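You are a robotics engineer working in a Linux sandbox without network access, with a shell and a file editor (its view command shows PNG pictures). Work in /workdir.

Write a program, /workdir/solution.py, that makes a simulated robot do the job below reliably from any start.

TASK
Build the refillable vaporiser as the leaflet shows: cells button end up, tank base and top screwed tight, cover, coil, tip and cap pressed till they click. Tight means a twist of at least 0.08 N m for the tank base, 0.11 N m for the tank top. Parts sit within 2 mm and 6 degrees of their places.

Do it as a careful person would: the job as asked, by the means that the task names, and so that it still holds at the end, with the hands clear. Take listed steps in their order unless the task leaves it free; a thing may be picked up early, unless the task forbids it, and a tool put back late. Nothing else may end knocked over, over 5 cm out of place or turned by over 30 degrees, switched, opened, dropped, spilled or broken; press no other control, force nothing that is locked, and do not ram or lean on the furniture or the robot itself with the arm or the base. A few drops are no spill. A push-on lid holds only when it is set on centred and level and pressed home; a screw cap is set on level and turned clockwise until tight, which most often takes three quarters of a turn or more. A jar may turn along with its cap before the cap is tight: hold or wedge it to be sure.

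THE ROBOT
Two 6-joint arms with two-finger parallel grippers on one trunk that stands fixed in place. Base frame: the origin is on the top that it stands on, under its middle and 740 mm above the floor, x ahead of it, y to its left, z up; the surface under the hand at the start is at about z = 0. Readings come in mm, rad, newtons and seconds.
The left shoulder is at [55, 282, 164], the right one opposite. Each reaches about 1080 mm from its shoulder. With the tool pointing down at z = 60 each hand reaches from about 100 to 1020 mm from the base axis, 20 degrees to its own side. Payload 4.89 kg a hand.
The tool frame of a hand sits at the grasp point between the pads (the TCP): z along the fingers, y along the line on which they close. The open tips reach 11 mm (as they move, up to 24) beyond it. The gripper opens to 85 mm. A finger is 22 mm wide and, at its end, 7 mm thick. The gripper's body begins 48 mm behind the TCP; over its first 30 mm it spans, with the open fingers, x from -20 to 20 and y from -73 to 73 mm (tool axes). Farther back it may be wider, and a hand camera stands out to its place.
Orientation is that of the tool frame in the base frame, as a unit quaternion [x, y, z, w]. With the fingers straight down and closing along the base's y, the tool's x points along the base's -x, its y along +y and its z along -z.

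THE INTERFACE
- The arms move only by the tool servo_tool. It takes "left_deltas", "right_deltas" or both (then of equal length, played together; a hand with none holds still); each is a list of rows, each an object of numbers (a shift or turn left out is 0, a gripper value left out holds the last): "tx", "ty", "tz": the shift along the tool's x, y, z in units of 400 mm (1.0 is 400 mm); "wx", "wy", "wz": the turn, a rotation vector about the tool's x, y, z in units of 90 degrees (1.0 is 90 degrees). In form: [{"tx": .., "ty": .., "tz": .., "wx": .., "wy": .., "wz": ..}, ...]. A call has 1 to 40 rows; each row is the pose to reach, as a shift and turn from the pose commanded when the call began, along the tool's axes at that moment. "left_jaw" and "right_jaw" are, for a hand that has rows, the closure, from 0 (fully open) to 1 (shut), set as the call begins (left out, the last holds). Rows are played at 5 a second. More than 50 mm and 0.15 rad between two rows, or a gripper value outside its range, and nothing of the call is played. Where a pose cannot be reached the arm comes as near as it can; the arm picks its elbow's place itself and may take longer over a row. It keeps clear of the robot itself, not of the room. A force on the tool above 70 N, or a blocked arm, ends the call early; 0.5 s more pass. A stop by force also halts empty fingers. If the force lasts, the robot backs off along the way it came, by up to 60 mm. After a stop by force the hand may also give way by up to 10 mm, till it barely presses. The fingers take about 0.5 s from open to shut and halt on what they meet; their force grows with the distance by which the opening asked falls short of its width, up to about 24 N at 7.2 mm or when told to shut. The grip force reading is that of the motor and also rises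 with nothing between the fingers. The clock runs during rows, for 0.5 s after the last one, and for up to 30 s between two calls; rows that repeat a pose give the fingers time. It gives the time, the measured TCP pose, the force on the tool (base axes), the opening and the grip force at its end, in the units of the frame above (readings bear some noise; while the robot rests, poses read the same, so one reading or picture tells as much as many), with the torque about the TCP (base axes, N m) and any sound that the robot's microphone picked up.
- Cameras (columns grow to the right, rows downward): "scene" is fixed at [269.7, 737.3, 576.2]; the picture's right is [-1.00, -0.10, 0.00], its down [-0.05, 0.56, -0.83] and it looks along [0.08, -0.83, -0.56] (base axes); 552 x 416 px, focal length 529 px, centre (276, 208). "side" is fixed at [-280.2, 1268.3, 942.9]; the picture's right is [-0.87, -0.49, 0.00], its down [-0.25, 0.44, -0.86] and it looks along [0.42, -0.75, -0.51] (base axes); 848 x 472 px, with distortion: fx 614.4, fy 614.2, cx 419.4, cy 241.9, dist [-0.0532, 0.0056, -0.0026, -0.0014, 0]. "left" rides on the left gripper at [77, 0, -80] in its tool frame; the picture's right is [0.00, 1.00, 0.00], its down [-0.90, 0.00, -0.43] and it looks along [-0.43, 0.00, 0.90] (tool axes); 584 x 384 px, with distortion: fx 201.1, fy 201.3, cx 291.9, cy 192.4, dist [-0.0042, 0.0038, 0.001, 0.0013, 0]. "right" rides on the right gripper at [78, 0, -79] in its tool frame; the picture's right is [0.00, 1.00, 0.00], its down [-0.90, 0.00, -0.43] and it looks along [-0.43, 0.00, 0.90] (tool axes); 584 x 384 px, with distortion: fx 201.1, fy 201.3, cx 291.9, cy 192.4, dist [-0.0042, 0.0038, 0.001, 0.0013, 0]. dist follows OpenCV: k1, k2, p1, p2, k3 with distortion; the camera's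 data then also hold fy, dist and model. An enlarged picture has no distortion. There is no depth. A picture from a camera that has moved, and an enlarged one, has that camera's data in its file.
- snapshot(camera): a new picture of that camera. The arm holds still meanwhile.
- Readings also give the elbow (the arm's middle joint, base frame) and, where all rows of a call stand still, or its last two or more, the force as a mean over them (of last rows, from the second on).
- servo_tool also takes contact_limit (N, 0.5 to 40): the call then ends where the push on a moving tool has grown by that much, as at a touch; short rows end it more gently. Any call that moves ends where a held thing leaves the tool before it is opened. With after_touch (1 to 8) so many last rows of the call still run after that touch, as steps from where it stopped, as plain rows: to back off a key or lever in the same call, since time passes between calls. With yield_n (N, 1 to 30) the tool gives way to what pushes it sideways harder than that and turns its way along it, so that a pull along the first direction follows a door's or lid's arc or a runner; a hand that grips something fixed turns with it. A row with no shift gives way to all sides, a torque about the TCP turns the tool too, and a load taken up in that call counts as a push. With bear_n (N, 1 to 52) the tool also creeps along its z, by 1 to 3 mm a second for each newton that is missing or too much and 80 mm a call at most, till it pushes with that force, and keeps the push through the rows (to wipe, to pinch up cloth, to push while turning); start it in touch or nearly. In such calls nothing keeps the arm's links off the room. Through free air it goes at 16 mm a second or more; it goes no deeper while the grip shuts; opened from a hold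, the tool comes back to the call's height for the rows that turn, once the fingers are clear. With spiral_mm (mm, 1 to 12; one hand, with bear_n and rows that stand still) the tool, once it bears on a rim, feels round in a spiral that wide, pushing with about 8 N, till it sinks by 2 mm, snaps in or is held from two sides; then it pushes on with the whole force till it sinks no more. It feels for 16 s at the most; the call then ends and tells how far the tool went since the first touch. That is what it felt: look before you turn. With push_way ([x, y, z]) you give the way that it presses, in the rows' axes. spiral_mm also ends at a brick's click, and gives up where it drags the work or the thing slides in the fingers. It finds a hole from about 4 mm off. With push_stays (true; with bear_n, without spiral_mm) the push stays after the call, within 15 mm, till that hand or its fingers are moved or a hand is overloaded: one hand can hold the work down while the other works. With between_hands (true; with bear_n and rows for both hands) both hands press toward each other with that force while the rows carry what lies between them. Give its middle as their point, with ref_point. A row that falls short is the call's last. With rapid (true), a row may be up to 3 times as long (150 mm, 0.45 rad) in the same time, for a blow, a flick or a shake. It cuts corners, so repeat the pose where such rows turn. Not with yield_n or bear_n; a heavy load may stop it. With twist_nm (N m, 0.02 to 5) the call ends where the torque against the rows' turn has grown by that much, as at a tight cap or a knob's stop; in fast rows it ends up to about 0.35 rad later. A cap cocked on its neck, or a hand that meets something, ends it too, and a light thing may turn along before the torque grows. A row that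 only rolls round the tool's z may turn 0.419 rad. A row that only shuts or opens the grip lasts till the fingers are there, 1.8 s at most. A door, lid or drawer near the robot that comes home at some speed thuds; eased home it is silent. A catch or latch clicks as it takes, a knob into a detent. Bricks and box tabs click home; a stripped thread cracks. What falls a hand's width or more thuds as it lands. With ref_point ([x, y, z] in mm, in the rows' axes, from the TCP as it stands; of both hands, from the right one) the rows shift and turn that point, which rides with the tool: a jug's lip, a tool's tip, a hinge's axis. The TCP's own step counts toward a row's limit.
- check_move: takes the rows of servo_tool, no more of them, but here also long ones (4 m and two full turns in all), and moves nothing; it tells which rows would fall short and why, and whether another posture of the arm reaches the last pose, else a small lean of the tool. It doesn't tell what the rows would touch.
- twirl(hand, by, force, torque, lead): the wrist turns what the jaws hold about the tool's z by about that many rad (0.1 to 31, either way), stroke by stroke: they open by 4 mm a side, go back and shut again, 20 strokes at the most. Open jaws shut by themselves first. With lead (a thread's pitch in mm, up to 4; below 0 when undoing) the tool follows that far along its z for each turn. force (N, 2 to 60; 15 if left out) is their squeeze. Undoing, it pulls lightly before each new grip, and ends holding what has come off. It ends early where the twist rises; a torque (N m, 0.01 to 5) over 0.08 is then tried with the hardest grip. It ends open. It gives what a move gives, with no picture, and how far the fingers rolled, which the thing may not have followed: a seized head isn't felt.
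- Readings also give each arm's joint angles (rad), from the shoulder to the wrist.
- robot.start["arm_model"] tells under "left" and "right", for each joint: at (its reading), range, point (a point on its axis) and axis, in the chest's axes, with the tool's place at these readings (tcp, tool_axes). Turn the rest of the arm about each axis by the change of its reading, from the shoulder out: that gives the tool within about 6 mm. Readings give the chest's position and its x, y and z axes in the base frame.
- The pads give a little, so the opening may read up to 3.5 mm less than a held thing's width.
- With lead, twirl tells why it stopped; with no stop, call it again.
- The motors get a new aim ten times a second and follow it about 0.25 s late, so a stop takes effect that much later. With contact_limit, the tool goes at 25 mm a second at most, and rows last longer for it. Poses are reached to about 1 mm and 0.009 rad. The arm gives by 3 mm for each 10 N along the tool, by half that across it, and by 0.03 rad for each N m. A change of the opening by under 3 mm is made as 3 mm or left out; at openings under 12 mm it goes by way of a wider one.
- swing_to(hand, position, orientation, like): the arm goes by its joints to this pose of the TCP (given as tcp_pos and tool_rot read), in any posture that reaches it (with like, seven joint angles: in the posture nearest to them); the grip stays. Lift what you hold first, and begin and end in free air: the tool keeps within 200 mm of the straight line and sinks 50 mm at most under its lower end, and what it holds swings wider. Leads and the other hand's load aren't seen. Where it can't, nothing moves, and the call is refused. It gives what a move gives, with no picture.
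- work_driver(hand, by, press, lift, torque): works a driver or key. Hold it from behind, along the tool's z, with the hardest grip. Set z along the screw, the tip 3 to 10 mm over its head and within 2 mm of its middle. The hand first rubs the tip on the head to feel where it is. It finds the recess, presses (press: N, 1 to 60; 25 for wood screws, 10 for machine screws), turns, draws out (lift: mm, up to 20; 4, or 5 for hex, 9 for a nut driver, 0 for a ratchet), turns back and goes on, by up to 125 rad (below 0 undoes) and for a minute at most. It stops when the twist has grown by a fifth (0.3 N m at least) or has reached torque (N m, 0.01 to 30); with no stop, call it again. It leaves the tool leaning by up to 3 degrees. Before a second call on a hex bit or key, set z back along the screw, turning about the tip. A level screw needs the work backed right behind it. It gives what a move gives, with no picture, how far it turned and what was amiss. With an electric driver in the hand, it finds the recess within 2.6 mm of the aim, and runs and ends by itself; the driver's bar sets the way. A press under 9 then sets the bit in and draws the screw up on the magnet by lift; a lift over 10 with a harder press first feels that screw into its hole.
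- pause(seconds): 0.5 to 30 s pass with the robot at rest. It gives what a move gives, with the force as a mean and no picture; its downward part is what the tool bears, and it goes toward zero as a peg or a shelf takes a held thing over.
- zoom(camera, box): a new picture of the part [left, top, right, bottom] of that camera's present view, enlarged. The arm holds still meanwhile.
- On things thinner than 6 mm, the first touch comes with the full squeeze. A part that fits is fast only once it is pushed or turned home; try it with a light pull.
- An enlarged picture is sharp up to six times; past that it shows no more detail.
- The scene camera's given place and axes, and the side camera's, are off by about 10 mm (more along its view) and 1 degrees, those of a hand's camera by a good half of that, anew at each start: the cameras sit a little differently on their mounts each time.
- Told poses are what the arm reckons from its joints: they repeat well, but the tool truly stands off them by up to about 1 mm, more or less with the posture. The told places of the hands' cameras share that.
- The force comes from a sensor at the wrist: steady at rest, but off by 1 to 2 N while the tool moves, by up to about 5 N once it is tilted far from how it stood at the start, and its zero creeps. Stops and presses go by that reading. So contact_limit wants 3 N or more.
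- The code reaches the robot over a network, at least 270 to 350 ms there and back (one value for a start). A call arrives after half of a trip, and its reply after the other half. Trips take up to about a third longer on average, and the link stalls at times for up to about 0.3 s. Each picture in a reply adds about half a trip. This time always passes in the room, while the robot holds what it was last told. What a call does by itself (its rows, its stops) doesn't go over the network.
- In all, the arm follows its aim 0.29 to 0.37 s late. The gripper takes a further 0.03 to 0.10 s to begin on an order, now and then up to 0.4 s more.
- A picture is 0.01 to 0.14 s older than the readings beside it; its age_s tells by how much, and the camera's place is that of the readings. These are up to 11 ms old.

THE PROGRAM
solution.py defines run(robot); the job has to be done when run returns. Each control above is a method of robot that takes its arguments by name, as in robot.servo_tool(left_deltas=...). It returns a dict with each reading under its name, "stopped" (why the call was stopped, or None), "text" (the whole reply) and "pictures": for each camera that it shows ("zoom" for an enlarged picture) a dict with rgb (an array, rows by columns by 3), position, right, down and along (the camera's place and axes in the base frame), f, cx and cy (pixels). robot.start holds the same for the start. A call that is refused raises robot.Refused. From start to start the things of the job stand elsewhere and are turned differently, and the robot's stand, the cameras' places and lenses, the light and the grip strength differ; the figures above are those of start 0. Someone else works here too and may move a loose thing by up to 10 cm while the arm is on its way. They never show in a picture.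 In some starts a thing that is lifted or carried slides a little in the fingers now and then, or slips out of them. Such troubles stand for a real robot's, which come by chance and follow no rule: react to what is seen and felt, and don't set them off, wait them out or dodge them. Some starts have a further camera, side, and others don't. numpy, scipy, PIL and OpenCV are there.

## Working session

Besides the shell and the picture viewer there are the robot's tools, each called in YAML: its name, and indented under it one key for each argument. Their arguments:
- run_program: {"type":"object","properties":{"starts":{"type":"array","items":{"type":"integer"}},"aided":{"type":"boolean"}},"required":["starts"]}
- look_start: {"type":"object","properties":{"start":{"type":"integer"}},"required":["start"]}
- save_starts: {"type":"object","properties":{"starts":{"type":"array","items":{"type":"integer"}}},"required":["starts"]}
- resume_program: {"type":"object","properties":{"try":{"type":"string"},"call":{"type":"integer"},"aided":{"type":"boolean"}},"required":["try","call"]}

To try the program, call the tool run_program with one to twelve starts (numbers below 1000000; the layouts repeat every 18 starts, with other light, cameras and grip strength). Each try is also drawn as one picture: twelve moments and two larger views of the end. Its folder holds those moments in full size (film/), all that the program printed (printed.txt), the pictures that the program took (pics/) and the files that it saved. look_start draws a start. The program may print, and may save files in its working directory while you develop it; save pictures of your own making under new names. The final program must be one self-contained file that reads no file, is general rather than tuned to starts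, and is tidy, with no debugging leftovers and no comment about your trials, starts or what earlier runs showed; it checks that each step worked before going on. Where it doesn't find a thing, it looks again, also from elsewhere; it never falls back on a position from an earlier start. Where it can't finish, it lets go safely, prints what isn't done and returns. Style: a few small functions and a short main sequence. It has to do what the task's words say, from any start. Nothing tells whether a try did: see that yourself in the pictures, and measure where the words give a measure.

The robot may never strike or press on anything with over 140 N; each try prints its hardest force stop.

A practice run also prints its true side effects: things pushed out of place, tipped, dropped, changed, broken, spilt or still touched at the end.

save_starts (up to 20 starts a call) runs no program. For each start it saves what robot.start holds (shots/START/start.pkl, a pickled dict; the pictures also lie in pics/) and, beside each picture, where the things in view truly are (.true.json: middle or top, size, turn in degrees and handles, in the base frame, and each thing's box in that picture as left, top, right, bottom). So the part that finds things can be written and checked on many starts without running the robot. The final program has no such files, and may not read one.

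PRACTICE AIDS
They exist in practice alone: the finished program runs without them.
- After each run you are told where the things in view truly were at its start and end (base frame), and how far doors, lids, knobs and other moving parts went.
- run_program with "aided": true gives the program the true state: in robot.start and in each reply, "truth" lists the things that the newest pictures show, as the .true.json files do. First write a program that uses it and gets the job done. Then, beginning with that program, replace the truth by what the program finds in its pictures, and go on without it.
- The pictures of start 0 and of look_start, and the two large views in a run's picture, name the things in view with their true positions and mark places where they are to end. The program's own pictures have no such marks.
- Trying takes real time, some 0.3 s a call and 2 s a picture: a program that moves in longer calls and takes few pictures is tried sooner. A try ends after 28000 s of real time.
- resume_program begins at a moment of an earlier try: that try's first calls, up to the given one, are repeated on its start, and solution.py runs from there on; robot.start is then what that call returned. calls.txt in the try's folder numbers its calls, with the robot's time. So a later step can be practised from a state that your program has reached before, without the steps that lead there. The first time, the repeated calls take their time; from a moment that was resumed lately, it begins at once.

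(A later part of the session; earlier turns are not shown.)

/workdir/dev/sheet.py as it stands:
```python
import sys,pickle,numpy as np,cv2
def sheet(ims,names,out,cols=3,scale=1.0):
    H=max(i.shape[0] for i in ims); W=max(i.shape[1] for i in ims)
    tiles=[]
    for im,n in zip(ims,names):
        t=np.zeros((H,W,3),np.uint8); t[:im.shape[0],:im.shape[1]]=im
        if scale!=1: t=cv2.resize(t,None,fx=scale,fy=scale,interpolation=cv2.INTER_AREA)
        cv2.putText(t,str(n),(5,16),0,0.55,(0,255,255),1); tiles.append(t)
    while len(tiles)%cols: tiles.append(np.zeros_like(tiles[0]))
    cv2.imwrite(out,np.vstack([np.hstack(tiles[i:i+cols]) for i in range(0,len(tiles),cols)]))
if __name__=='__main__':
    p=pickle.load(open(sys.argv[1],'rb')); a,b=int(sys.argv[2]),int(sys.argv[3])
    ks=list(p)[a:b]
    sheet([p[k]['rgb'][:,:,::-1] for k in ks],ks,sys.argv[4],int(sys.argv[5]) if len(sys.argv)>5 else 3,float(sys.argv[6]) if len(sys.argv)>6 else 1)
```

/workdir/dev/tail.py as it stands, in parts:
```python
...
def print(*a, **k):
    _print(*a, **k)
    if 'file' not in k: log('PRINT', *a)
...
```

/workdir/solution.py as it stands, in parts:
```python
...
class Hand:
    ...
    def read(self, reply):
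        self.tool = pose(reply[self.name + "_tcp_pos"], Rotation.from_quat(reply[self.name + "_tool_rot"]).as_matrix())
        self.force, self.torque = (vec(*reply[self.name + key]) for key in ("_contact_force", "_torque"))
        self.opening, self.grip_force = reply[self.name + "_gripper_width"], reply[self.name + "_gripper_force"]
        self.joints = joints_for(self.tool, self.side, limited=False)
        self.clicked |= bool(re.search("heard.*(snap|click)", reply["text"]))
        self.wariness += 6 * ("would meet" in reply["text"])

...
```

View /tmp/s.png

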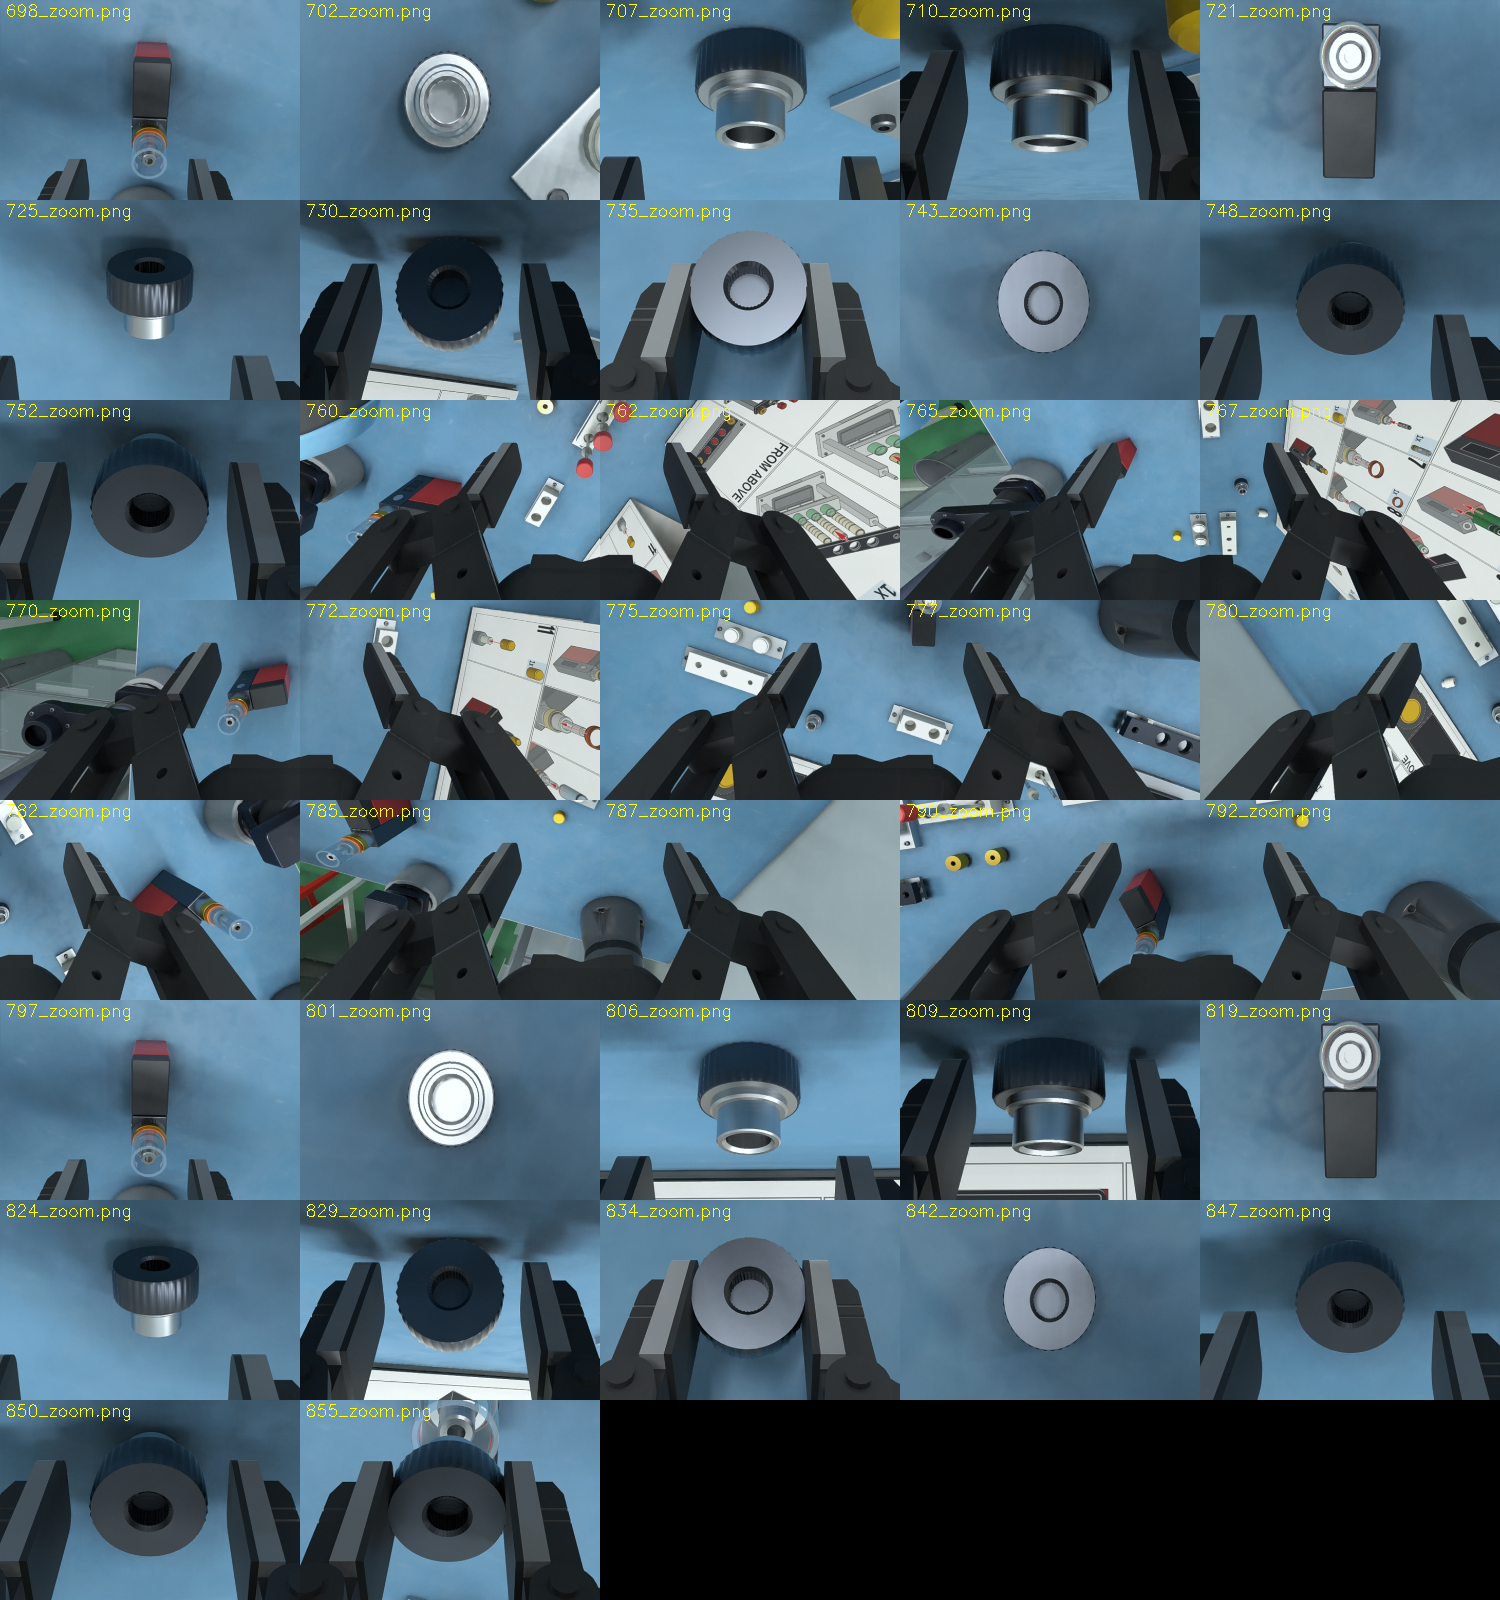

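run_program:
  starts: [194,195,196,200,201,205,207,210]

```text
start 194: the program ran to its end; ended at 1639 s after 743 calls; force stops 0; side effects: none; picture: runs/076_start194/film.png
truly, at the start (base frame, mm): vaporiser body middle [148.0, -269.0, 38.0], turned 39.0 degrees; battery cell middle [202.0, 141.0, 33.0], turned 145.0 degrees; battery cell middle [266.0, 61.0, 33.0], turned -29.0 degrees; air ring middle [234.0, -129.0, 17.0], turned -90.0 degrees; seal ring middle [234.0, -181.0, 16.0], turned -90.0 degrees; tank tube middle [146.0, 187.0, 13.0], turned -13.0 degrees; cell cover middle [51.0, 97.0, 8.0], turned -81.0 degrees; tank base middle [242.0, -46.0, 15.0], turned -92.0 degrees; heating coil middle [193.0, 115.0, 6.0], turned 2.0 degrees; tank top middle [282.0, 12.0, 12.0], turned 160.0 degrees; drip tip middle [124.0, -56.0, 8.0], turned -22.0 degrees; dust cap middle [362.0, 42.0, 7.0], turned 85.0 degrees; leaflet middle [528.0, -2.0, 133.0], turned -89.0 degrees
truly, at the end (base frame, mm): vaporiser body middle [447.0, 305.0, 38.0], turned 128.0 degrees; battery cell middle [464.0, 282.0, 39.0], turned -132.0 degrees; battery cell middle [450.0, 301.0, 39.0], turned 54.0 degrees; air ring middle [431.0, 324.0, 89.0], turned -67.0 degrees; seal ring middle [432.0, 324.0, 95.0], turned -37.0 degrees; tank tube middle [431.0, 324.0, 110.0], turned 115.0 degrees; cell cover middle [457.0, 292.0, 68.0], turned -52.0 degrees; tank base middle [431.0, 325.0, 87.0], turned -39.0 degrees; heating coil middle [431.0, 325.0, 106.0], turned 128.0 degrees; tank top middle [431.0, 325.0, 123.0], turned -112.0 degrees; drip tip middle [431.0, 325.0, 140.0], turned -86.0 degrees; dust cap middle [431.0, 325.0, 147.0],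 turned 125.0 degrees; dosing plunger middle [284.0, 356.0, 63.0], turned -90.0 degrees; dosing plunger middle [284.0, 400.0, 63.0], turned -90.0 degrees; dosing plunger middle [284.0, 444.0, 63.0], turned -90.0 degrees; thumb nut middle [194.0, 365.0, 9.0], turned -90.0 degrees
Setback: the coil is not where it was seen
Setback: the coil has moved
The vaporiser is built.

start 195: the program ran to its end; ended at 1445 s after 666 calls; force stops 0; side effects: none; picture: runs/076_start195/film.png
truly, at the start (base frame, mm): vaporiser body middle [219.0, -21.0, 38.0], turned -122.0 degrees; battery cell middle [206.0, 216.0, 33.0], turned -77.0 degrees; battery cell middle [194.0, -168.0, 33.0], turned -82.0 degrees; air ring middle [284.0, -179.0, 17.0], turned -90.0 degrees; seal ring middle [284.0, -231.0, 16.0], turned -90.0 degrees; tank tube middle [408.0, -24.0, 13.0], turned 26.0 degrees; cell cover middle [123.0, 88.0, 8.0], turned 2.0 degrees; tank base middle [225.0, -273.0, 15.0], turned -87.0 degrees; heating coil middle [349.0, -344.0, 6.0], turned 128.0 degrees; tank top middle [291.0, -91.0, 12.0], turned 75.0 degrees; drip tip middle [392.0, -113.0, 8.0], turned 84.0 degrees; dust cap middle [354.0, -18.0, 7.0], turned 106.0 degrees; leaflet middle [573.0, -31.0, 133.0], turned -94.0 degrees; dosing plunger middle [334.0, 306.0, 63.0], turned -90.0 degrees
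truly, at the end (base frame, mm): vaporiser body middle [224.0, -27.0, 38.0], turned -132.0 degrees; battery cell middle [243.0, -6.0, 39.0], turned -74.0 degrees; battery cell middle [227.0, -24.0, 39.0], turned -78.0 degrees; air ring middle [207.0, -45.0, 89.0], turned -131.0 degrees; seal ring middle [207.0, -46.0, 95.0], turned -62.0 degrees; tank tube middle [207.0, -45.0, 110.0], turned 39.0 degrees; cell cover middle [235.0, -15.0, 68.0], turned 48.0 degrees; tank base middle [207.0, -46.0, 87.0], turned 150.0 degrees; heating coil middle [207.0, -46.0, 106.0], turned 60.0 degrees; tank top middle [207.0, -46.0, 123.0], turned 63.0 degrees; drip tip middle [207.0, -46.0, 140.0], turned -152.0 degrees; dust cap middle [207.0, -46.0, 147.0], turned 124.0 degrees; leaflet middle [573.0, -31.0, 133.0], turned -94.0 degrees; dosing plunger middle [334.0, 306.0, 63.0], turned -90.0 degrees; thumb nut middle [244.0, 315.0, 9.0], turned -90.0 degrees
Setback: the tank base has moved
The vaporiser is built.

start 196: the program ran to its end; ended at 1318 s after 635 calls; force stops 0; side effects: none; picture: runs/076_start196/film.png
truly, at the start (base frame, mm): vaporiser body middle [268.0, 42.0, 38.0], turned -45.0 degrees; battery cell middle [318.0, 223.0, 33.0], turned 138.0 degrees; battery cell middle [107.0, 53.0, 33.0], turned 53.0 degrees; air ring middle [234.0, -179.0, 17.0], turned -90.0 degrees; seal ring middle [234.0, -231.0, 16.0], turned -86.0 degrees; tank tube middle [26.0, -145.0, 13.0], turned 98.0 degrees; cell cover middle [73.0, -67.0, 8.0], turned 146.0 degrees; tank base middle [334.0, -63.0, 15.0], turned -54.0 degrees; heating coil middle [110.0, -4.0, 6.0], turned -76.0 degrees; tank top middle [202.0, -35.0, 12.0],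 turned -171.0 degrees; drip tip middle [277.0, -89.0, 8.0], turned 8.0 degrees; dust cap middle [430.0, -268.0, 7.0], turned -16.0 degrees; leaflet middle [487.0, 3.0, 133.0], turned -92.0 degrees; dosing plunger middle [284.0, 306.0, 63.0], turned -90.0 degrees; dosing plunger middle [284.0, 350.0, 63.0], turned -90.0 degrees; dosing plunger middle [284.0, 394.0, 63.0], turned -90.0 degrees
truly, at the end (base frame, mm): vaporiser body middle [187.0, 118.0, 38.0], turned -50.0 degrees; battery cell middle [184.0, 122.0, 39.0], turned 103.0 degrees; battery cell middle [169.0, 140.0, 39.0], turned 137.0 degrees; air ring middle [203.0, 99.0, 89.0], turned -96.0 degrees; seal ring middle [203.0, 98.0, 95.0], turned -106.0 degrees; tank tube middle [203.0, 99.0, 110.0], turned -117.0 degrees; cell cover middle [177.0, 131.0, 68.0], turned 130.0 degrees; tank base middle [203.0, 99.0, 87.0], turned -43.0 degrees; heating coil middle [203.0, 99.0, 106.0], turned -124.0 degrees; tank top middle [203.0, 99.0, 123.0], turned 174.0 degrees; drip tip middle [203.0, 99.0, 140.0], turned -120.0 degrees; dust cap middle [203.0, 99.0, 147.0], turned 65.0 degrees; dosing plunger middle [284.0, 306.0, 63.0], turned -90.0 degrees; dosing plunger middle [284.0, 350.0, 63.0], turned -90.0 degrees; thumb nut middle [194.0, 315.0, 9.0], turned -90.0 degrees; leaflet middle [487.0, 3.0, 133.0], turned -92.0 degrees
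The vaporiser is built.

start 200: the program ran to its end; ended at 1371 s after 654 calls; force stops 0; side effects: none; picture: runs/076_start200/film.png
truly, at the start (base frame, mm): vaporiser body middle [256.0, 112.0, 38.0], turned -58.0 degrees; battery cell middle [272.0, 200.0, 33.0], turned 115.0 degrees; battery cell middle [408.0, 95.0, 33.0], turned -95.0 degrees; air ring middle [334.0, -79.0, 17.0], turned -90.0 degrees; seal ring middle [334.0, -131.0, 16.0], turned -90.0 degrees; tank tube middle [470.0, 67.0, 13.0], turned -39.0 degrees; cell cover middle [447.0, -12.0, 8.0], turned 94.0 degrees; tank base middle [353.0, -220.0, 15.0], turned -71.0 degrees; heating coil middle [300.0, 27.0, 6.0], turned -60.0 degrees; tank top middle [574.0, -209.0, 12.0], turned -86.0 degrees; drip tip middle [364.0, 141.0, 8.0], turned -123.0 degrees; dust cap middle [274.0, -237.0, 7.0], turned 28.0 degrees; leaflet middle [614.0, 41.0, 133.0], turned -89.0 degrees; dosing plunger middle [384.0, 406.0, 63.0], turned -90.0 degrees; dosing plunger middle [384.0, 450.0, 63.0], turned -90.0 degrees; dosing plunger middle [384.0, 494.0, 63.0], turned -90.0 degrees
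truly, at the end (base frame, mm): vaporiser body middle [265.0, 110.0, 38.0], turned -69.0 degrees; battery cell middle [255.0, 136.0, 39.0], turned 133.0 degrees; battery cell middle [263.0, 114.0, 39.0], turned -102.0 degrees; air ring middle [274.0, 86.0, 89.0], turned -69.0 degrees; seal ring middle [274.0, 86.0, 95.0], turned -95.0 degrees; tank tube middle [274.0, 86.0, 110.0], turned -47.0 degrees; cell cover middle [259.0, 125.0, 68.0], turned 111.0 degrees; tank base middle [274.0, 86.0, 87.0], turned -80.0 degrees; heating coil middle [274.0, 86.0, 106.0], turned 79.0 degrees; tank top middle [274.0, 86.0, 123.0], turned 39.0 degrees; drip tip middle [274.0, 86.0, 140.0], turned -28.0 degrees; dust cap middle [274.0, 86.0, 147.0], turned 85.0 degrees; leaflet middle [614.0, 41.0, 133.0], turned -89.0 degrees; dosing plunger middle [384.0, 406.0, 63.0], turned -90.0 degrees; thumb nut middle [294.0, 415.0, 9.0], turned -90.0 degrees; dosing plunger middle [384.0, 450.0, 63.0], turned -90.0 degrees
Setback: the tank top has moved
The vaporiser is built.

start 201: the program ran to its end; ended at 1242 s after 588 calls; force stops 0; side effects: none; picture: runs/076_start201/film.png
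truly, at the start (base frame, mm): vaporiser body middle [365.0, -15.0, 38.0], turned -148.0 degrees; battery cell middle [468.0, 135.0, 33.0], turned 92.0 degrees; battery cell middle [371.0, -109.0, 33.0], turned 137.0 degrees; air ring middle [334.0, -179.0, 17.0], turned -90.0 degrees; seal ring middle [334.0, -231.0, 16.0], turned -90.0 degrees; tank tube middle [323.0, -371.0, 13.0], turned -66.0 degrees; cell cover middle [289.0, 217.0, 8.0], turned -134.0 degrees; tank base middle [304.0, 138.0, 15.0], turned -164.0 degrees; heating coil middle [166.0, -203.0, 6.0], turned 15.0 degrees; tank top middle [479.0, 81.0, 12.0], turned 163.0 degrees; drip tip middle [234.0, -217.0, 8.0], turned 50.0 degrees; dust cap middle [285.0, -34.0, 7.0], turned 38.0 degrees; dosing plunger middle [384.0, 306.0, 63.0], turned -90.0 degrees; dosing plunger middle [384.0, 350.0, 63.0], turned -90.0 degrees; dosing plunger middle [384.0, 394.0, 63.0], turned -90.0 degrees; leaflet middle [618.0, 29.0, 133.0], turned -92.0 degrees
truly, at the end (base frame, mm): vaporiser body middle [367.0, -21.0, 38.0], turned -157.0 degrees; battery cell middle [393.0, -10.0, 39.0], turned 70.0 degrees; battery cell middle [371.0, -19.0, 39.0], turned 100.0 degrees; air ring middle [343.0, -30.0, 89.0], turned -146.0 degrees; seal ring middle [343.0, -31.0, 95.0], turned -40.0 degrees; tank tube middle [343.0, -31.0, 110.0], turned -92.0 degrees; cell cover middle [382.0, -14.0, 68.0], turned 22.0 degrees; tank base middle [343.0, -31.0, 87.0], turned -142.0 degrees; heating coil middle [343.0, -31.0, 106.0], turned -66.0 degrees; tank top middle [343.0, -31.0, 123.0], turned 162.0 degrees; drip tip middle [343.0, -31.0, 140.0], turned -153.0 degrees; dust cap middle [343.0, -31.0, 147.0],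 turned 25.0 degrees; leaflet middle [618.0, 29.0, 133.0], turned -92.0 degrees; dosing plunger middle [384.0, 306.0, 63.0], turned -90.0 degrees; dosing plunger middle [384.0, 350.0, 63.0], turned -90.0 degrees; thumb nut middle [294.0, 315.0, 9.0], turned -90.0 degrees
The vaporiser is built.

start 205: the program ran to its end; ended at 1199 s after 603 calls; force stops 0; side effects: none; picture: runs/076_start205/film.png
truly, at the start (base frame, mm): vaporiser body middle [160.0, 22.0, 38.0], turned 24.0 degrees; battery cell middle [388.0, 10.0, 33.0], turned -75.0 degrees; battery cell middle [214.0, 97.0, 33.0], turned 111.0 degrees; air ring middle [284.0, -229.0, 17.0], turned -90.0 degrees; seal ring middle [284.0, -281.0, 16.0], turned -90.0 degrees; tank tube middle [269.0, 62.0, 13.0], turned -67.0 degrees; cell cover middle [346.0, -57.0, 8.0], turned 32.0 degrees; tank base middle [254.0, -2.0, 15.0], turned -172.0 degrees; tank top middle [236.0, -152.0, 12.0], turned -179.0 degrees; drip tip middle [166.0, -191.0, 8.0], turned -119.0 degrees; dust cap middle [270.0, -455.0, 7.0], turned 74.0 degrees; leaflet middle [555.0, -7.0, 133.0], turned -83.0 degrees; dosing plunger middle [334.0, 256.0, 63.0], turned -90.0 degrees; dosing plunger middle [334.0, 300.0, 63.0], turned -90.0 degrees
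truly, at the end (base frame, mm): vaporiser body middle [163.0, 21.0, 38.0], turned 26.0 degrees; battery cell middle [138.0, 9.0, 39.0], turned -64.0 degrees; battery cell middle [158.0, 19.0, 39.0], turned 93.0 degrees; air ring middle [185.0, 33.0, 89.0], turned -123.0 degrees; seal ring middle [186.0, 33.0, 95.0], turned -138.0 degrees; tank tube middle [185.0, 33.0, 110.0], turned -85.0 degrees; cell cover middle [148.0, 14.0, 68.0], turned 27.0 degrees; tank base middle [185.0, 33.0, 87.0], turned -161.0 degrees; tank top middle [185.0, 33.0, 123.0], turned -161.0 degrees; drip tip middle [185.0, 33.0, 140.0], turned -88.0 degrees; dust cap middle [185.0, 33.0, 147.0], turned 54.0 degrees; dosing plunger middle [334.0, 256.0, 63.0], turned -90.0 degrees; thumb nut middle [244.0, 265.0, 9.0], turned -90.0 degrees; dosing plunger middle [334.0, 300.0, 63.0], turned -90.0 degrees; dosing plunger middle [334.0, 344.0, 63.0], turned -90.0 degrees; thumb nut middle [244.0, 335.0, 9.0], turned -90.0 degrees
The vaporiser is built.

start 207: the program ran to its end; ended at 1440 s after 665 calls; force stops 0; side effects: none; picture: runs/076_start207/film.png
truly, at the start (base frame, mm): vaporiser body middle [25.0, -204.0, 38.0], turned 71.0 degrees; battery cell middle [286.0, 327.0, 9.0], turned 179.0 degrees; battery cell middle [238.0, 39.0, 33.0], turned -85.0 degrees; air ring middle [234.0, -79.0, 17.0], turned -90.0 degrees; seal ring middle [234.0, -131.0, 16.0], turned -90.0 degrees; tank tube middle [122.0, 98.0, 13.0], turned 102.0 degrees; cell cover middle [10.0, 197.0, 8.0], turned -30.0 degrees; tank base middle [119.0, -231.0, 15.0], turned -50.0 degrees; heating coil middle [222.0, -221.0, 6.0], turned 61.0 degrees; tank top middle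 [298.0, 57.0, 12.0], turned -154.0 degrees; drip tip middle [188.0, -114.0, 8.0], turned -32.0 degrees; dust cap middle [137.0, -164.0, 7.0], turned 20.0 degrees; leaflet middle [517.0, 8.0, 133.0], turned -93.0 degrees
truly, at the end (base frame, mm): vaporiser body middle [24.0, -206.0, 38.0], turned 67.0 degrees; battery cell middle [13.0, -231.0, 39.0], turned -93.0 degrees; battery cell middle [22.0, -210.0, 39.0], turned -77.0 degrees; air ring middle [34.0, -182.0, 89.0], turned -99.0 degrees; seal ring middle [34.0, -182.0, 95.0], turned 174.0 degrees; tank tube middle [34.0, -182.0, 110.0], turned 79.0 degrees; cell cover middle [18.0, -221.0, 68.0], turned 67.0 degrees; tank base middle [34.0, -182.0, 87.0], turned -88.0 degrees; heating coil middle [34.0, -182.0, 106.0], turned -1.0 degrees; tank top middle [34.0, -182.0, 123.0], turned 174.0 degrees; drip tip middle [34.0, -182.0, 140.0], turned 104.0 degrees; dust cap middle [34.0, -182.0, 147.0], turned 25.0 degrees
Setback: the drip tip has moved
The vaporiser is built.

start 210: the program ran to its end; ended at 1310 s after 619 calls; force stops 0; side effects: none; picture: runs/076_start210/film.png
truly, at the start (base frame, mm): vaporiser body middle [277.0, 17.0, 38.0], turned 28.0 degrees; battery cell middle [230.0, 151.0, 33.0], turned -22.0 degrees; battery cell middle [165.0, -83.0, 33.0], turned 99.0 degrees; air ring middle [234.0, -179.0, 17.0], turned -90.0 degrees; seal ring middle [234.0, -231.0, 16.0], turned -90.0 degrees; tank tube middle [100.0, -102.0, 13.0], turned -90.0 degrees; cell cover middle [102.0, 106.0, 8.0], turned 52.0 degrees; tank base middle [291.0, -87.0, 15.0], turned 62.0 degrees; heating coil middle [158.0, -291.0, 6.0], turned -56.0 degrees; tank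 top middle [83.0, -189.0, 12.0], turned -52.0 degrees; drip tip middle [139.0, -181.0, 8.0], turned -85.0 degrees; dust cap middle [-29.0, -207.0, 7.0], turned -95.0 degrees; leaflet middle [505.0, 13.0, 133.0], turned -97.0 degrees
truly, at the end (base frame, mm): vaporiser body middle [280.0, 18.0, 38.0], turned 17.0 degrees; battery cell middle [253.0, 10.0, 39.0], turned 40.0 degrees; battery cell middle [275.0, 17.0, 39.0], turned 115.0 degrees; air ring middle [304.0, 25.0, 89.0], turned -28.0 degrees; seal ring middle [304.0, 25.0, 95.0], turned -147.0 degrees; tank tube middle [304.0, 25.0, 110.0], turned -74.0 degrees; cell cover middle [264.0, 13.0, 68.0], turned -163.0 degrees; tank base middle [304.0, 25.0, 87.0], turned 108.0 degrees; heating coil middle [304.0, 25.0, 106.0], turned 77.0 degrees; tank top middle [304.0, 25.0, 123.0], turned -31.0 degrees; drip tip middle [304.0, 25.0, 140.0], turned -163.0 degrees; dust cap middle [304.0, 25.0, 147.0], turned 56.0 degrees; leaflet middle [505.0, 13.0, 133.0], turned -97.0 degrees; dosing plunger middle [284.0, 306.0, 63.0], turned -90.0 degrees; dosing plunger middle [284.0, 350.0, 63.0], turned -90.0 degrees; thumb nut middle [194.0, 315.0, 9.0], turned -90.0 degrees
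Setback: the coil has moved
The vaporiser is built.
```

```bash
cd /workdir && cmp solution.py dev/final_074.py && echo same && wc -l solution.py && ls && ls -d */076* 076* 2>/dev/null; cat /tmp/ps.py
```

```text
same
1911 solution.py
dev
layouts.py
pics
runs
shots
solution.py
src
start0
runs/076_start194
runs/076_start195
runs/076_start196
runs/076_start200
runs/076_start201
runs/076_start205
runs/076_start207
runs/076_start210
import sys,glob,cv2
sys.path.insert(0,'/workdir/dev')
from sheet import sheet
d=sys.argv[1]; a,b=int(sys.argv[2]),int(sys.argv[3]); step=int(sys.argv[4]) if len(sys.argv)>4 else 1
fs=[f for f in sorted(glob.glob(f'/workdir/runs/{d}/pics/*.png')) if a<=int(f.split('/')[-1].split('_')[0])<=b][::step]
ims=[cv2.resize(cv2.imread(f),(300,200)) for f in fs]
sheet(ims,[f.split('/')[-1] for f in fs],'/tmp/s.png',5,1)
```

```bash
cd /workdir && ls runs/076_start205 runs/076_start205/film; ls runs/076_start205/pics/*.png | wc -l; ls runs/076_start205/pics/*.png | tail -5; cat runs/076_start205/printed.txt; tail -5 runs/076_start205/calls.txt
```

```text
runs/076_start205:
calls.txt
film
film.png
pics
printed.txt
solution.py

runs/076_start205/film:
00_0s.png
01_48s.png
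02_72s.png
03_141s.png
04_201s.png
05_287s.png
06_362s.png
07_509s.png
08_710s.png
09_928s.png
10_1034s.png
11_1199s.png
177
runs/076_start205/pics/633_zoom.png
runs/076_start205/pics/635_zoom.png
runs/076_start205/pics/636_zoom.png
runs/076_start205/pics/640_zoom.png
runs/076_start205/pics/641_zoom.png
The vaporiser is built.
599 1192.8 s servo_tool
600 1194.2 s servo_tool
601 1195.6 s servo_tool
602 1197.2 s servo_tool
603 1199.0 s servo_tool
```

```bash
cd /workdir && grep -n -i -E "start [0-9]|trial|earlier run|debug|TODO|truth|open\(|pickle|imwrite|np\.save|np\.load" solution.py | head -20; sed -n 1,40p solution.py; tail -120 solution.py
```

```text
"""Builds the refillable vaporiser of the leaflet. Lengths are in mm, angles in rad."""
import copy
import itertools
import re
import time
from dataclasses import dataclass, field, replace
from functools import cached_property, lru_cache

import cv2
import numpy as np
from numpy.linalg import inv, norm
from scipy import ndimage
from scipy.optimize import least_squares
from scipy.spatial import cKDTree
from scipy.spatial.transform import Rotation

X, Y, Z = np.eye(3)
DEG = np.pi / 180


class Setback(Exception):
    """A step went wrong in a way that a new look and a new try may mend."""


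SETBACKS = Setback, ValueError, IndexError      # the latter two where pictures leave nothing to reckon with


# ------------------------------------------------------------------ geometry

def vec(*values):
    return np.array(values, float)


def unit(v):
    return v / (norm(v, axis=-1, keepdims=True) + 1e-12)


def turn(rotation_vector):
    return cv2.Rodrigues(np.asarray(rotation_vector, float))[0]

        if part.twist:
            hand.line(shifted(seat, 3 * Z), 4, contact_limit=4)
        elif part.tamp:
            centre(hand, body, part, seat)
    elif not part.twist:
        let_go(hand)
    if part.twist:
        body.measured = False
        screw(hand, body, part)
    tamp(hand, body, part)
    body.absorb(part)
    hand.bench.parts.remove(part)


# ------------------------------------------------------------- the sequence

def fetch(hand, part):
    """Takes a part. Returns whether it is held as it is built in; if not, it has been moved to where that is easier."""
    grasp = choose_grasp(hand, part, checked=False)
    inspect(hand, part, yaw_of(-grasp.tool[:3, 0]) if grasp else 0)
    grasp = choose_grasp(hand, part)
    hemmed_in = grasp is None or len(part.balked) > 1 or grasp.tight and part.upset and len(part.pushes) < 2
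    if hemmed_in and part is not hand.bench.parts[0] and (way := choose_push(hand, part)):
        push(hand, part, *way)
        return False
    if grasp is None:
        part.place, part.balked = None, []
        raise Setback(f"there is no way to take the {part.name}")
    take(hand, grasp)
    if not grasp.for_building:
        put_down(hand)
    return grasp.for_building


def make_room(hand):
    """Lifts both hands, and stretches the other arm upward."""
    for each in (hand, hand.other):
        each.line(shifted(each.tool, max(360 - each.tool[2, 3], 0) * Z))
    hand.bench.rebuild()
    hand.bench.admit(np.vstack([hand.spheres(), hand.other.spheres()]))
    if hand.other.route(PARKED, 85) is None:
        hand.swing(ASIDE)
    hand.other.swing(PARKED)


def advance(hand, body, part):
    """Takes the next step toward having a part built in."""
    hand.bench.rebuild([body])
    if abs(hand.other.joints - PARKED).max() > .3:
        make_room(hand)
    elif hand.bench.in_doubt or body.place is None or part.place is None and not part.laid:
        find_parts(hand)
        part.laid |= part.brought and (part.place is None or bool(part.mistaken))
    elif not body.measured:
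        inspect(hand, body, yaw_of(body.place[:3, 0]))
        body.measured = True
    elif part.laid:
        fasten(hand, body, part)
    elif not workable(hand, body.place, 0 if body.height > 77 else 4):
        body.measured = False
        fetch(hand, body)
    else:
        seat = sight_seat(hand, body, part)
        if fetch(hand, part):
            lay(hand, body, part, seat)
            fasten(hand, body, part)


def recover(hand, body):
    """Gets the hand empty and clear of the work. What has slipped out over its seat may lie there."""
    if (grasp := hand.grasp) is not None and (grasp.part.laid or not holding(hand, grasp.width)):
        if grasp.for_building and body.place is not None:
            grasp.part.laid |= norm((hand.tool @ grasp.hold)[:2, 3] - carry(body.place, grasp.part.seat)[:2]) < 5
        let_go(hand)
    if hand.tool[2, 3] < 220 and joints_for(shifted(hand.tool, 40 * Z), hand.side) is not None:
        hand.rise(40)
    if hand.grasp is not None:
        put_down(hand)


def build_in(hand, body, part):
    """Works at a part till it is in and fast. Returns whether it is."""
    hand.wariness, troubled, last_setback = 0, False, None
    for _ in range(MOST_STEPS):
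        try:
            if troubled:
                recover(hand, body)
            troubled = False
            advance(hand, body, part)
        except (*SETBACKS, hand.robot.Refused) as setback:
            print(f"Setback: {setback}")
            hand.bench.in_doubt |= str(setback) == last_setback
            troubled, last_setback = True, str(setback)
        if part not in hand.bench.parts:
            return True
    return False


def withdraw(hand, body):
    """Leaves the work; what the hand can't take anywhere else, it sets down on the spot."""
    try:
        recover(hand, body)
    except (*SETBACKS, hand.robot.Refused):
        if hand.grasp is not None:
            hand.line(shifted(hand.tool, -hand.tool[2, 3] * Z), 4, contact_limit=4)
            let_go(hand)
            hand.rise(60)


def run(robot):
    body, *parts = make_kit()
    bench = Bench([body, *parts])
    hand, other = Hand(robot, "left", bench), Hand(robot, "right", bench)
    hand.other, other.other = other, hand
    for part in parts:
        if not build_in(hand, body, part):
            break
    withdraw(hand, body)
    left = [part.name for part in parts if part in bench.parts]
    print("Not done: " + ", ".join(left) if left else "The vaporiser is built.")
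```

```bash
cd /workdir && python /tmp/ps.py 076_start205 230 470 2 && python -c "
import cv2; print(cv2.imread('/tmp/s.png').shape)"; ls runs/076_start205/pics/*.png | xargs -n1 basename | tr '\n' ' '
```

```text
(1200, 1500, 3)
000_left.png 000_right.png 000_scene.png 000_side.png 008_zoom.png 009_zoom.png 010_zoom.png 011_zoom.png 013_zoom.png 014_zoom.png 016_zoom.png 017_zoom.png 019_zoom.png 020_zoom.png 021_zoom.png 022_zoom.png 025_zoom.png 026_zoom.png 027_zoom.png 028_zoom.png 031_zoom.png 032_zoom.png 033_zoom.png 034_zoom.png 037_zoom.png 038_zoom.png 039_zoom.png 040_zoom.png 042_zoom.png 043_zoom.png 044_zoom.png 046_zoom.png 049_zoom.png 051_zoom.png 054_zoom.png 056_zoom.png 059_zoom.png 061_zoom.png 064_zoom.png 066_zoom.png 069_zoom.png 071_zoom.png 074_zoom.png 077_zoom.png 079_zoom.png 082_zoom.png 084_zoom.png 087_zoom.png 090_zoom.png 093_zoom.png 094_zoom.png 099_zoom.png 100_zoom.png 115_zoom.png 118_zoom.png 120_zoom.png 123_zoom.png 126_zoom.png 127_zoom.png 131_zoom.png 132_zoom.png 153_zoom.png 155_zoom.png 157_zoom.png 161_zoom.png 163_zoom.png 164_zoom.png 168_zoom.png 169_zoom.png 185_zoom.png 188_zoom.png 190_zoom.png 193_zoom.png 195_zoom.png 196_zoom.png 201_zoom.png 202_zoom.png 211_zoom.png 219_zoom.png 227_zoom.png 234_zoom.png 246_zoom.png 258_zoom.png 260_zoom.png 263_zoom.png 265_zoom.png 267_zoom.png 270_zoom.png 272_zoom.png 273_zoom.png 279_zoom.png 280_zoom.png 293_zoom.png 296_zoom.png 298_zoom.png 303_zoom.png 305_zoom.png 306_zoom.png 311_zoom.png 317_zoom.png 319_zoom.png 321_zoom.png 324_zoom.png 327_zoom.png 328_zoom.png 332_zoom.png 338_zoom.png 341_zoom.png 343_zoom.png 346_zoom.png 348_zoom.png 349_zoom.png 353_zoom.png 354_zoom.png 402_zoom.png 404_zoom.png 407_zoom.png 410_zoom.png 412_zoom.png 413_zoom.png 418_zoom.png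 419_zoom.png 438_zoom.png 440_zoom.png 442_zoom.png 444_zoom.png 447_zoom.png 449_zoom.png 450_zoom.png 455_zoom.png 456_zoom.png 471_zoom.png 474_zoom.png 476_zoom.png 479_zoom.png 481_zoom.png 482_zoom.png 486_zoom.png 487_zoom.png 495_zoom.png 503_zoom.png 510_zoom.png 518_zoom.png 525_zoom.png 536_zoom.png 548_zoom.png 550_zoom.png 552_zoom.png 554_zoom.png 556_zoom.png 559_zoom.png 561_zoom.png 562_zoom.png 567_zoom.png 573_zoom.png 575_zoom.png 577_zoom.png 580_zoom.png 582_zoom.png 583_zoom.png 587_zoom.png 588_zoom.png 605_zoom.png 607_zoom.png 609_zoom.png 612_zoom.png 614_zoom.png 615_zoom.png 619_zoom.png 625_zoom.png 628_zoom.png 630_zoom.png 633_zoom.png 635_zoom.png 636_zoom.png 640_zoom.png 641_zoom.png 
```

View /tmp/s.png

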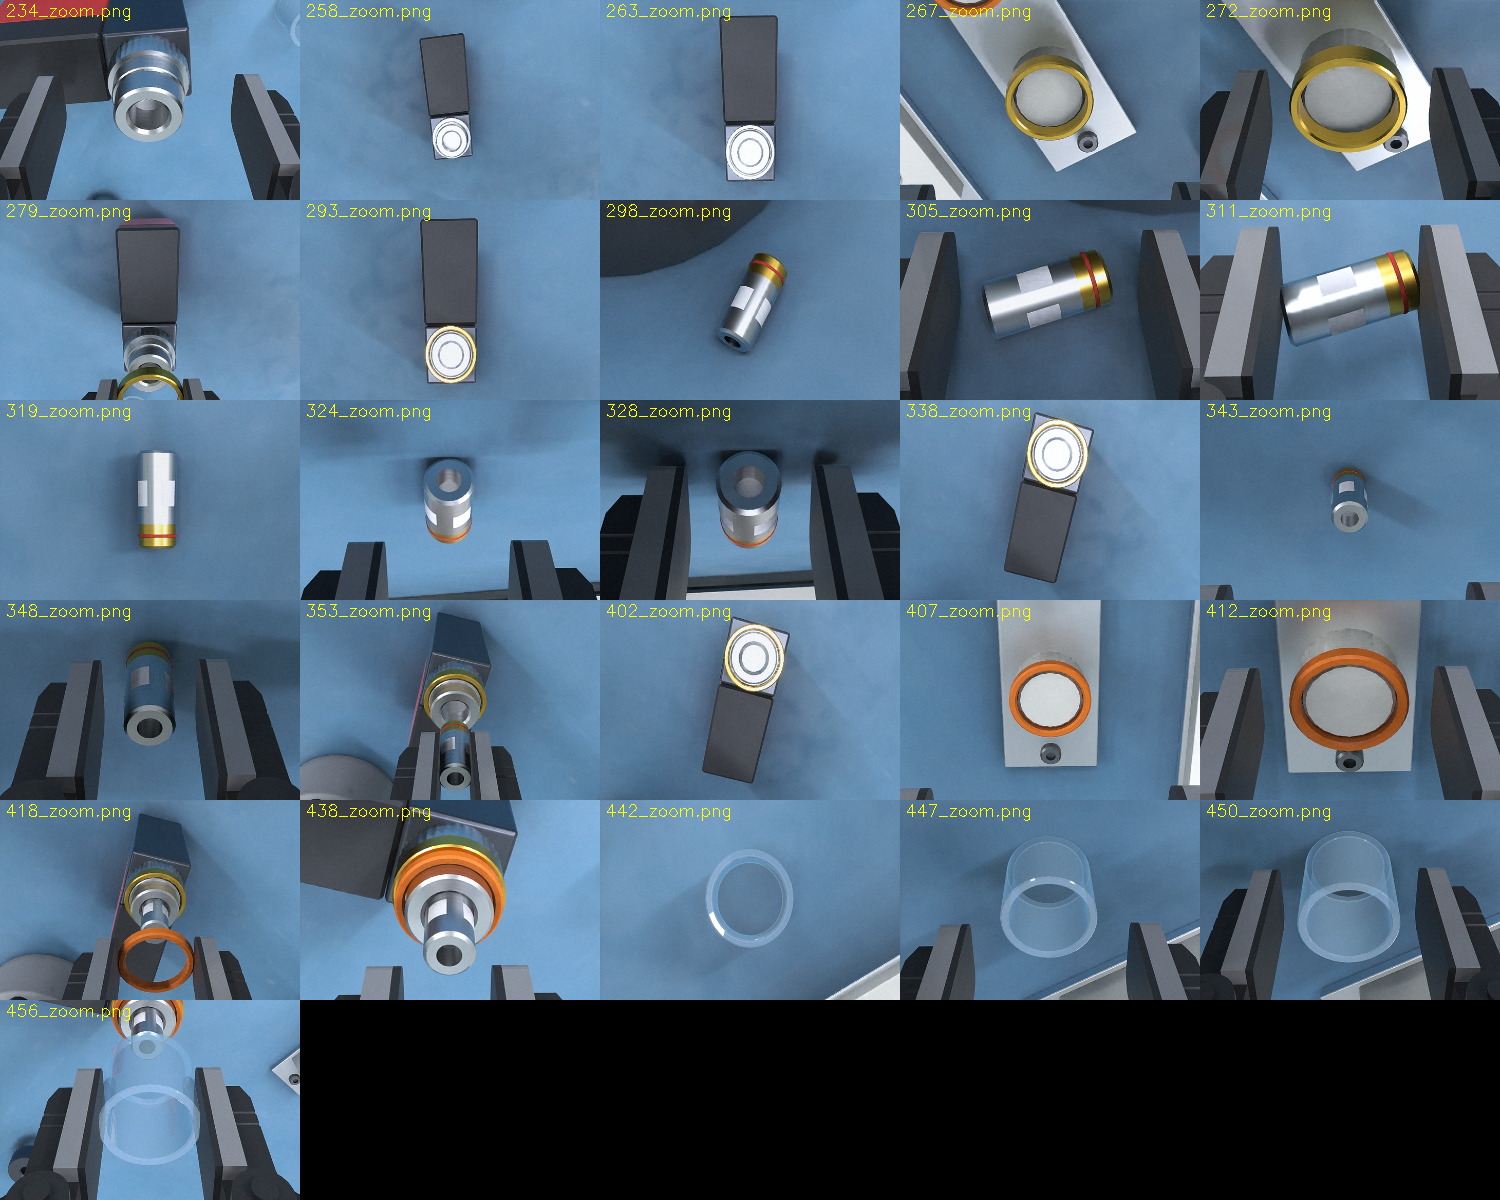

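```bash
cd /workdir && for d in runs/07[4-6]_start*; do cmp -s $d/solution.py solution.py && s=same || s=DIFF; echo "== $d $s"; sort $d/printed.txt | uniq -c; done; python -c "import ast;ast.parse(open('solution.py').read());print('ok')"
```

```text
== runs/074_start186 same
      1 Setback: the coil has moved
      1 Setback: the fingers missed the body
      1 Setback: the left arm fell short: stopped in row 20 (left hand): the held thing left the tool; the commanded pose is now the measured one
      1 Setback: the left arm fell short: stopped in row 23 (left hand): the held thing left the tool; the commanded pose is now the measured one
      1 The vaporiser is built.
== runs/074_start187 same
      1 Setback: the coil has moved
      1 Setback: the seal ring is not home
      1 The vaporiser is built.
== runs/074_start188 same
      1 Setback: the drip tip has moved
      1 Setback: the left arm fell short: stopped in row 24 (left hand): the held thing left the tool; the commanded pose is now the measured one
      1 Setback: the left arm fell short: stopped in row 6 (left hand): the held thing left the tool; the commanded pose is now the measured one
      1 The vaporiser is built.
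== runs/074_start189 same
      1 Setback: the first cell has moved
      1 The vaporiser is built.
== runs/074_start190 same
      1 Setback: the tank base is not where it was seen
      1 The vaporiser is built.
== runs/074_start191 same
      1 Setback: the coil has moved
      1 Setback: the left arm fell short: stopped in row 11 (left hand): the held thing left the tool; the commanded pose is now the measured one
      1 Setback: the left arm fell short: stopped in row 6 (left hand): the held thing left the tool; the commanded pose is now the measured one
      1 The vaporiser is built.
== runs/074_start192 same
      1 The vaporiser is built.
== runs/074_start193 same
      1 Setback: the left arm fell short: stopped in row 5 (left hand): the held thing left the tool; the commanded pose is now the measured one
      1 The vaporiser is built.
== runs/075_start186 DIFF
      2 [{'name': 'vaporiser body', 'centre': [375.0, -109.0, 38.0], 'size': [84.0, 32.0, 76.0], 'yaw': 126.0, 'tilt': 0, 'foot_top_z': [0.0, 76.0]}]
      1 {'left_tcp_pos': [376.1, -111.2, 52.0], 'left_tool_rot': [0.435, 0.849, -0.138, 0.268], 'left_contact_force': [2.2, 2.1, 1.2], 'left_mean force': [1.96, 2.5, 0.18], 'left_torque': [-0.18, 0.34, -0.19], 'left_gripper_width': 38.3, 'left_gripper_force': 32.4, 'left_elbow': [195.9, 276.9, 541.0]} None
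== runs/076_start194 same
      1 Setback: the coil has moved
      1 Setback: the coil is not where it was seen
      1 The vaporiser is built.
== runs/076_start195 same
      1 Setback: the tank base has moved
      1 The vaporiser is built.
== runs/076_start196 same
      1 The vaporiser is built.
== runs/076_start200 same
      1 Setback: the tank top has moved
      1 The vaporiser is built.
== runs/076_start201 same
      1 The vaporiser is built.
== runs/076_start205 same
      1 The vaporiser is built.
== runs/076_start207 same
      1 Setback: the drip tip has moved
      1 The vaporiser is built.
== runs/076_start210 same
      1 Setback: the coil has moved
      1 The vaporiser is built.
ok
```

```bash
cd /workdir && for d in runs/073_start*; do cmp -s $d/solution.py solution.py && s=same || s=DIFF; echo "== $d $s"; sort $d/printed.txt | uniq -c; done
```

```text
== runs/073_start178 same
      1 The vaporiser is built.
== runs/073_start179 same
      1 The vaporiser is built.
== runs/073_start180 same
      1 Setback: the left arm fell short: stopped in row 11 (left hand): the held thing left the tool; the commanded pose is now the measured one
      1 Setback: the left arm fell short: stopped in row 6 (left hand): the held thing left the tool; the commanded pose is now the measured one
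      1 Setback: the tank top has moved
      1 The vaporiser is built.
== runs/073_start181 same
      1 The vaporiser is built.
== runs/073_start182 same
      1 Setback: the tube has moved
      1 The vaporiser is built.
== runs/073_start183 same
      1 The vaporiser is built.
== runs/073_start184 same
      1 The vaporiser is built.
== runs/073_start185 same
      1 The vaporiser is built.
```

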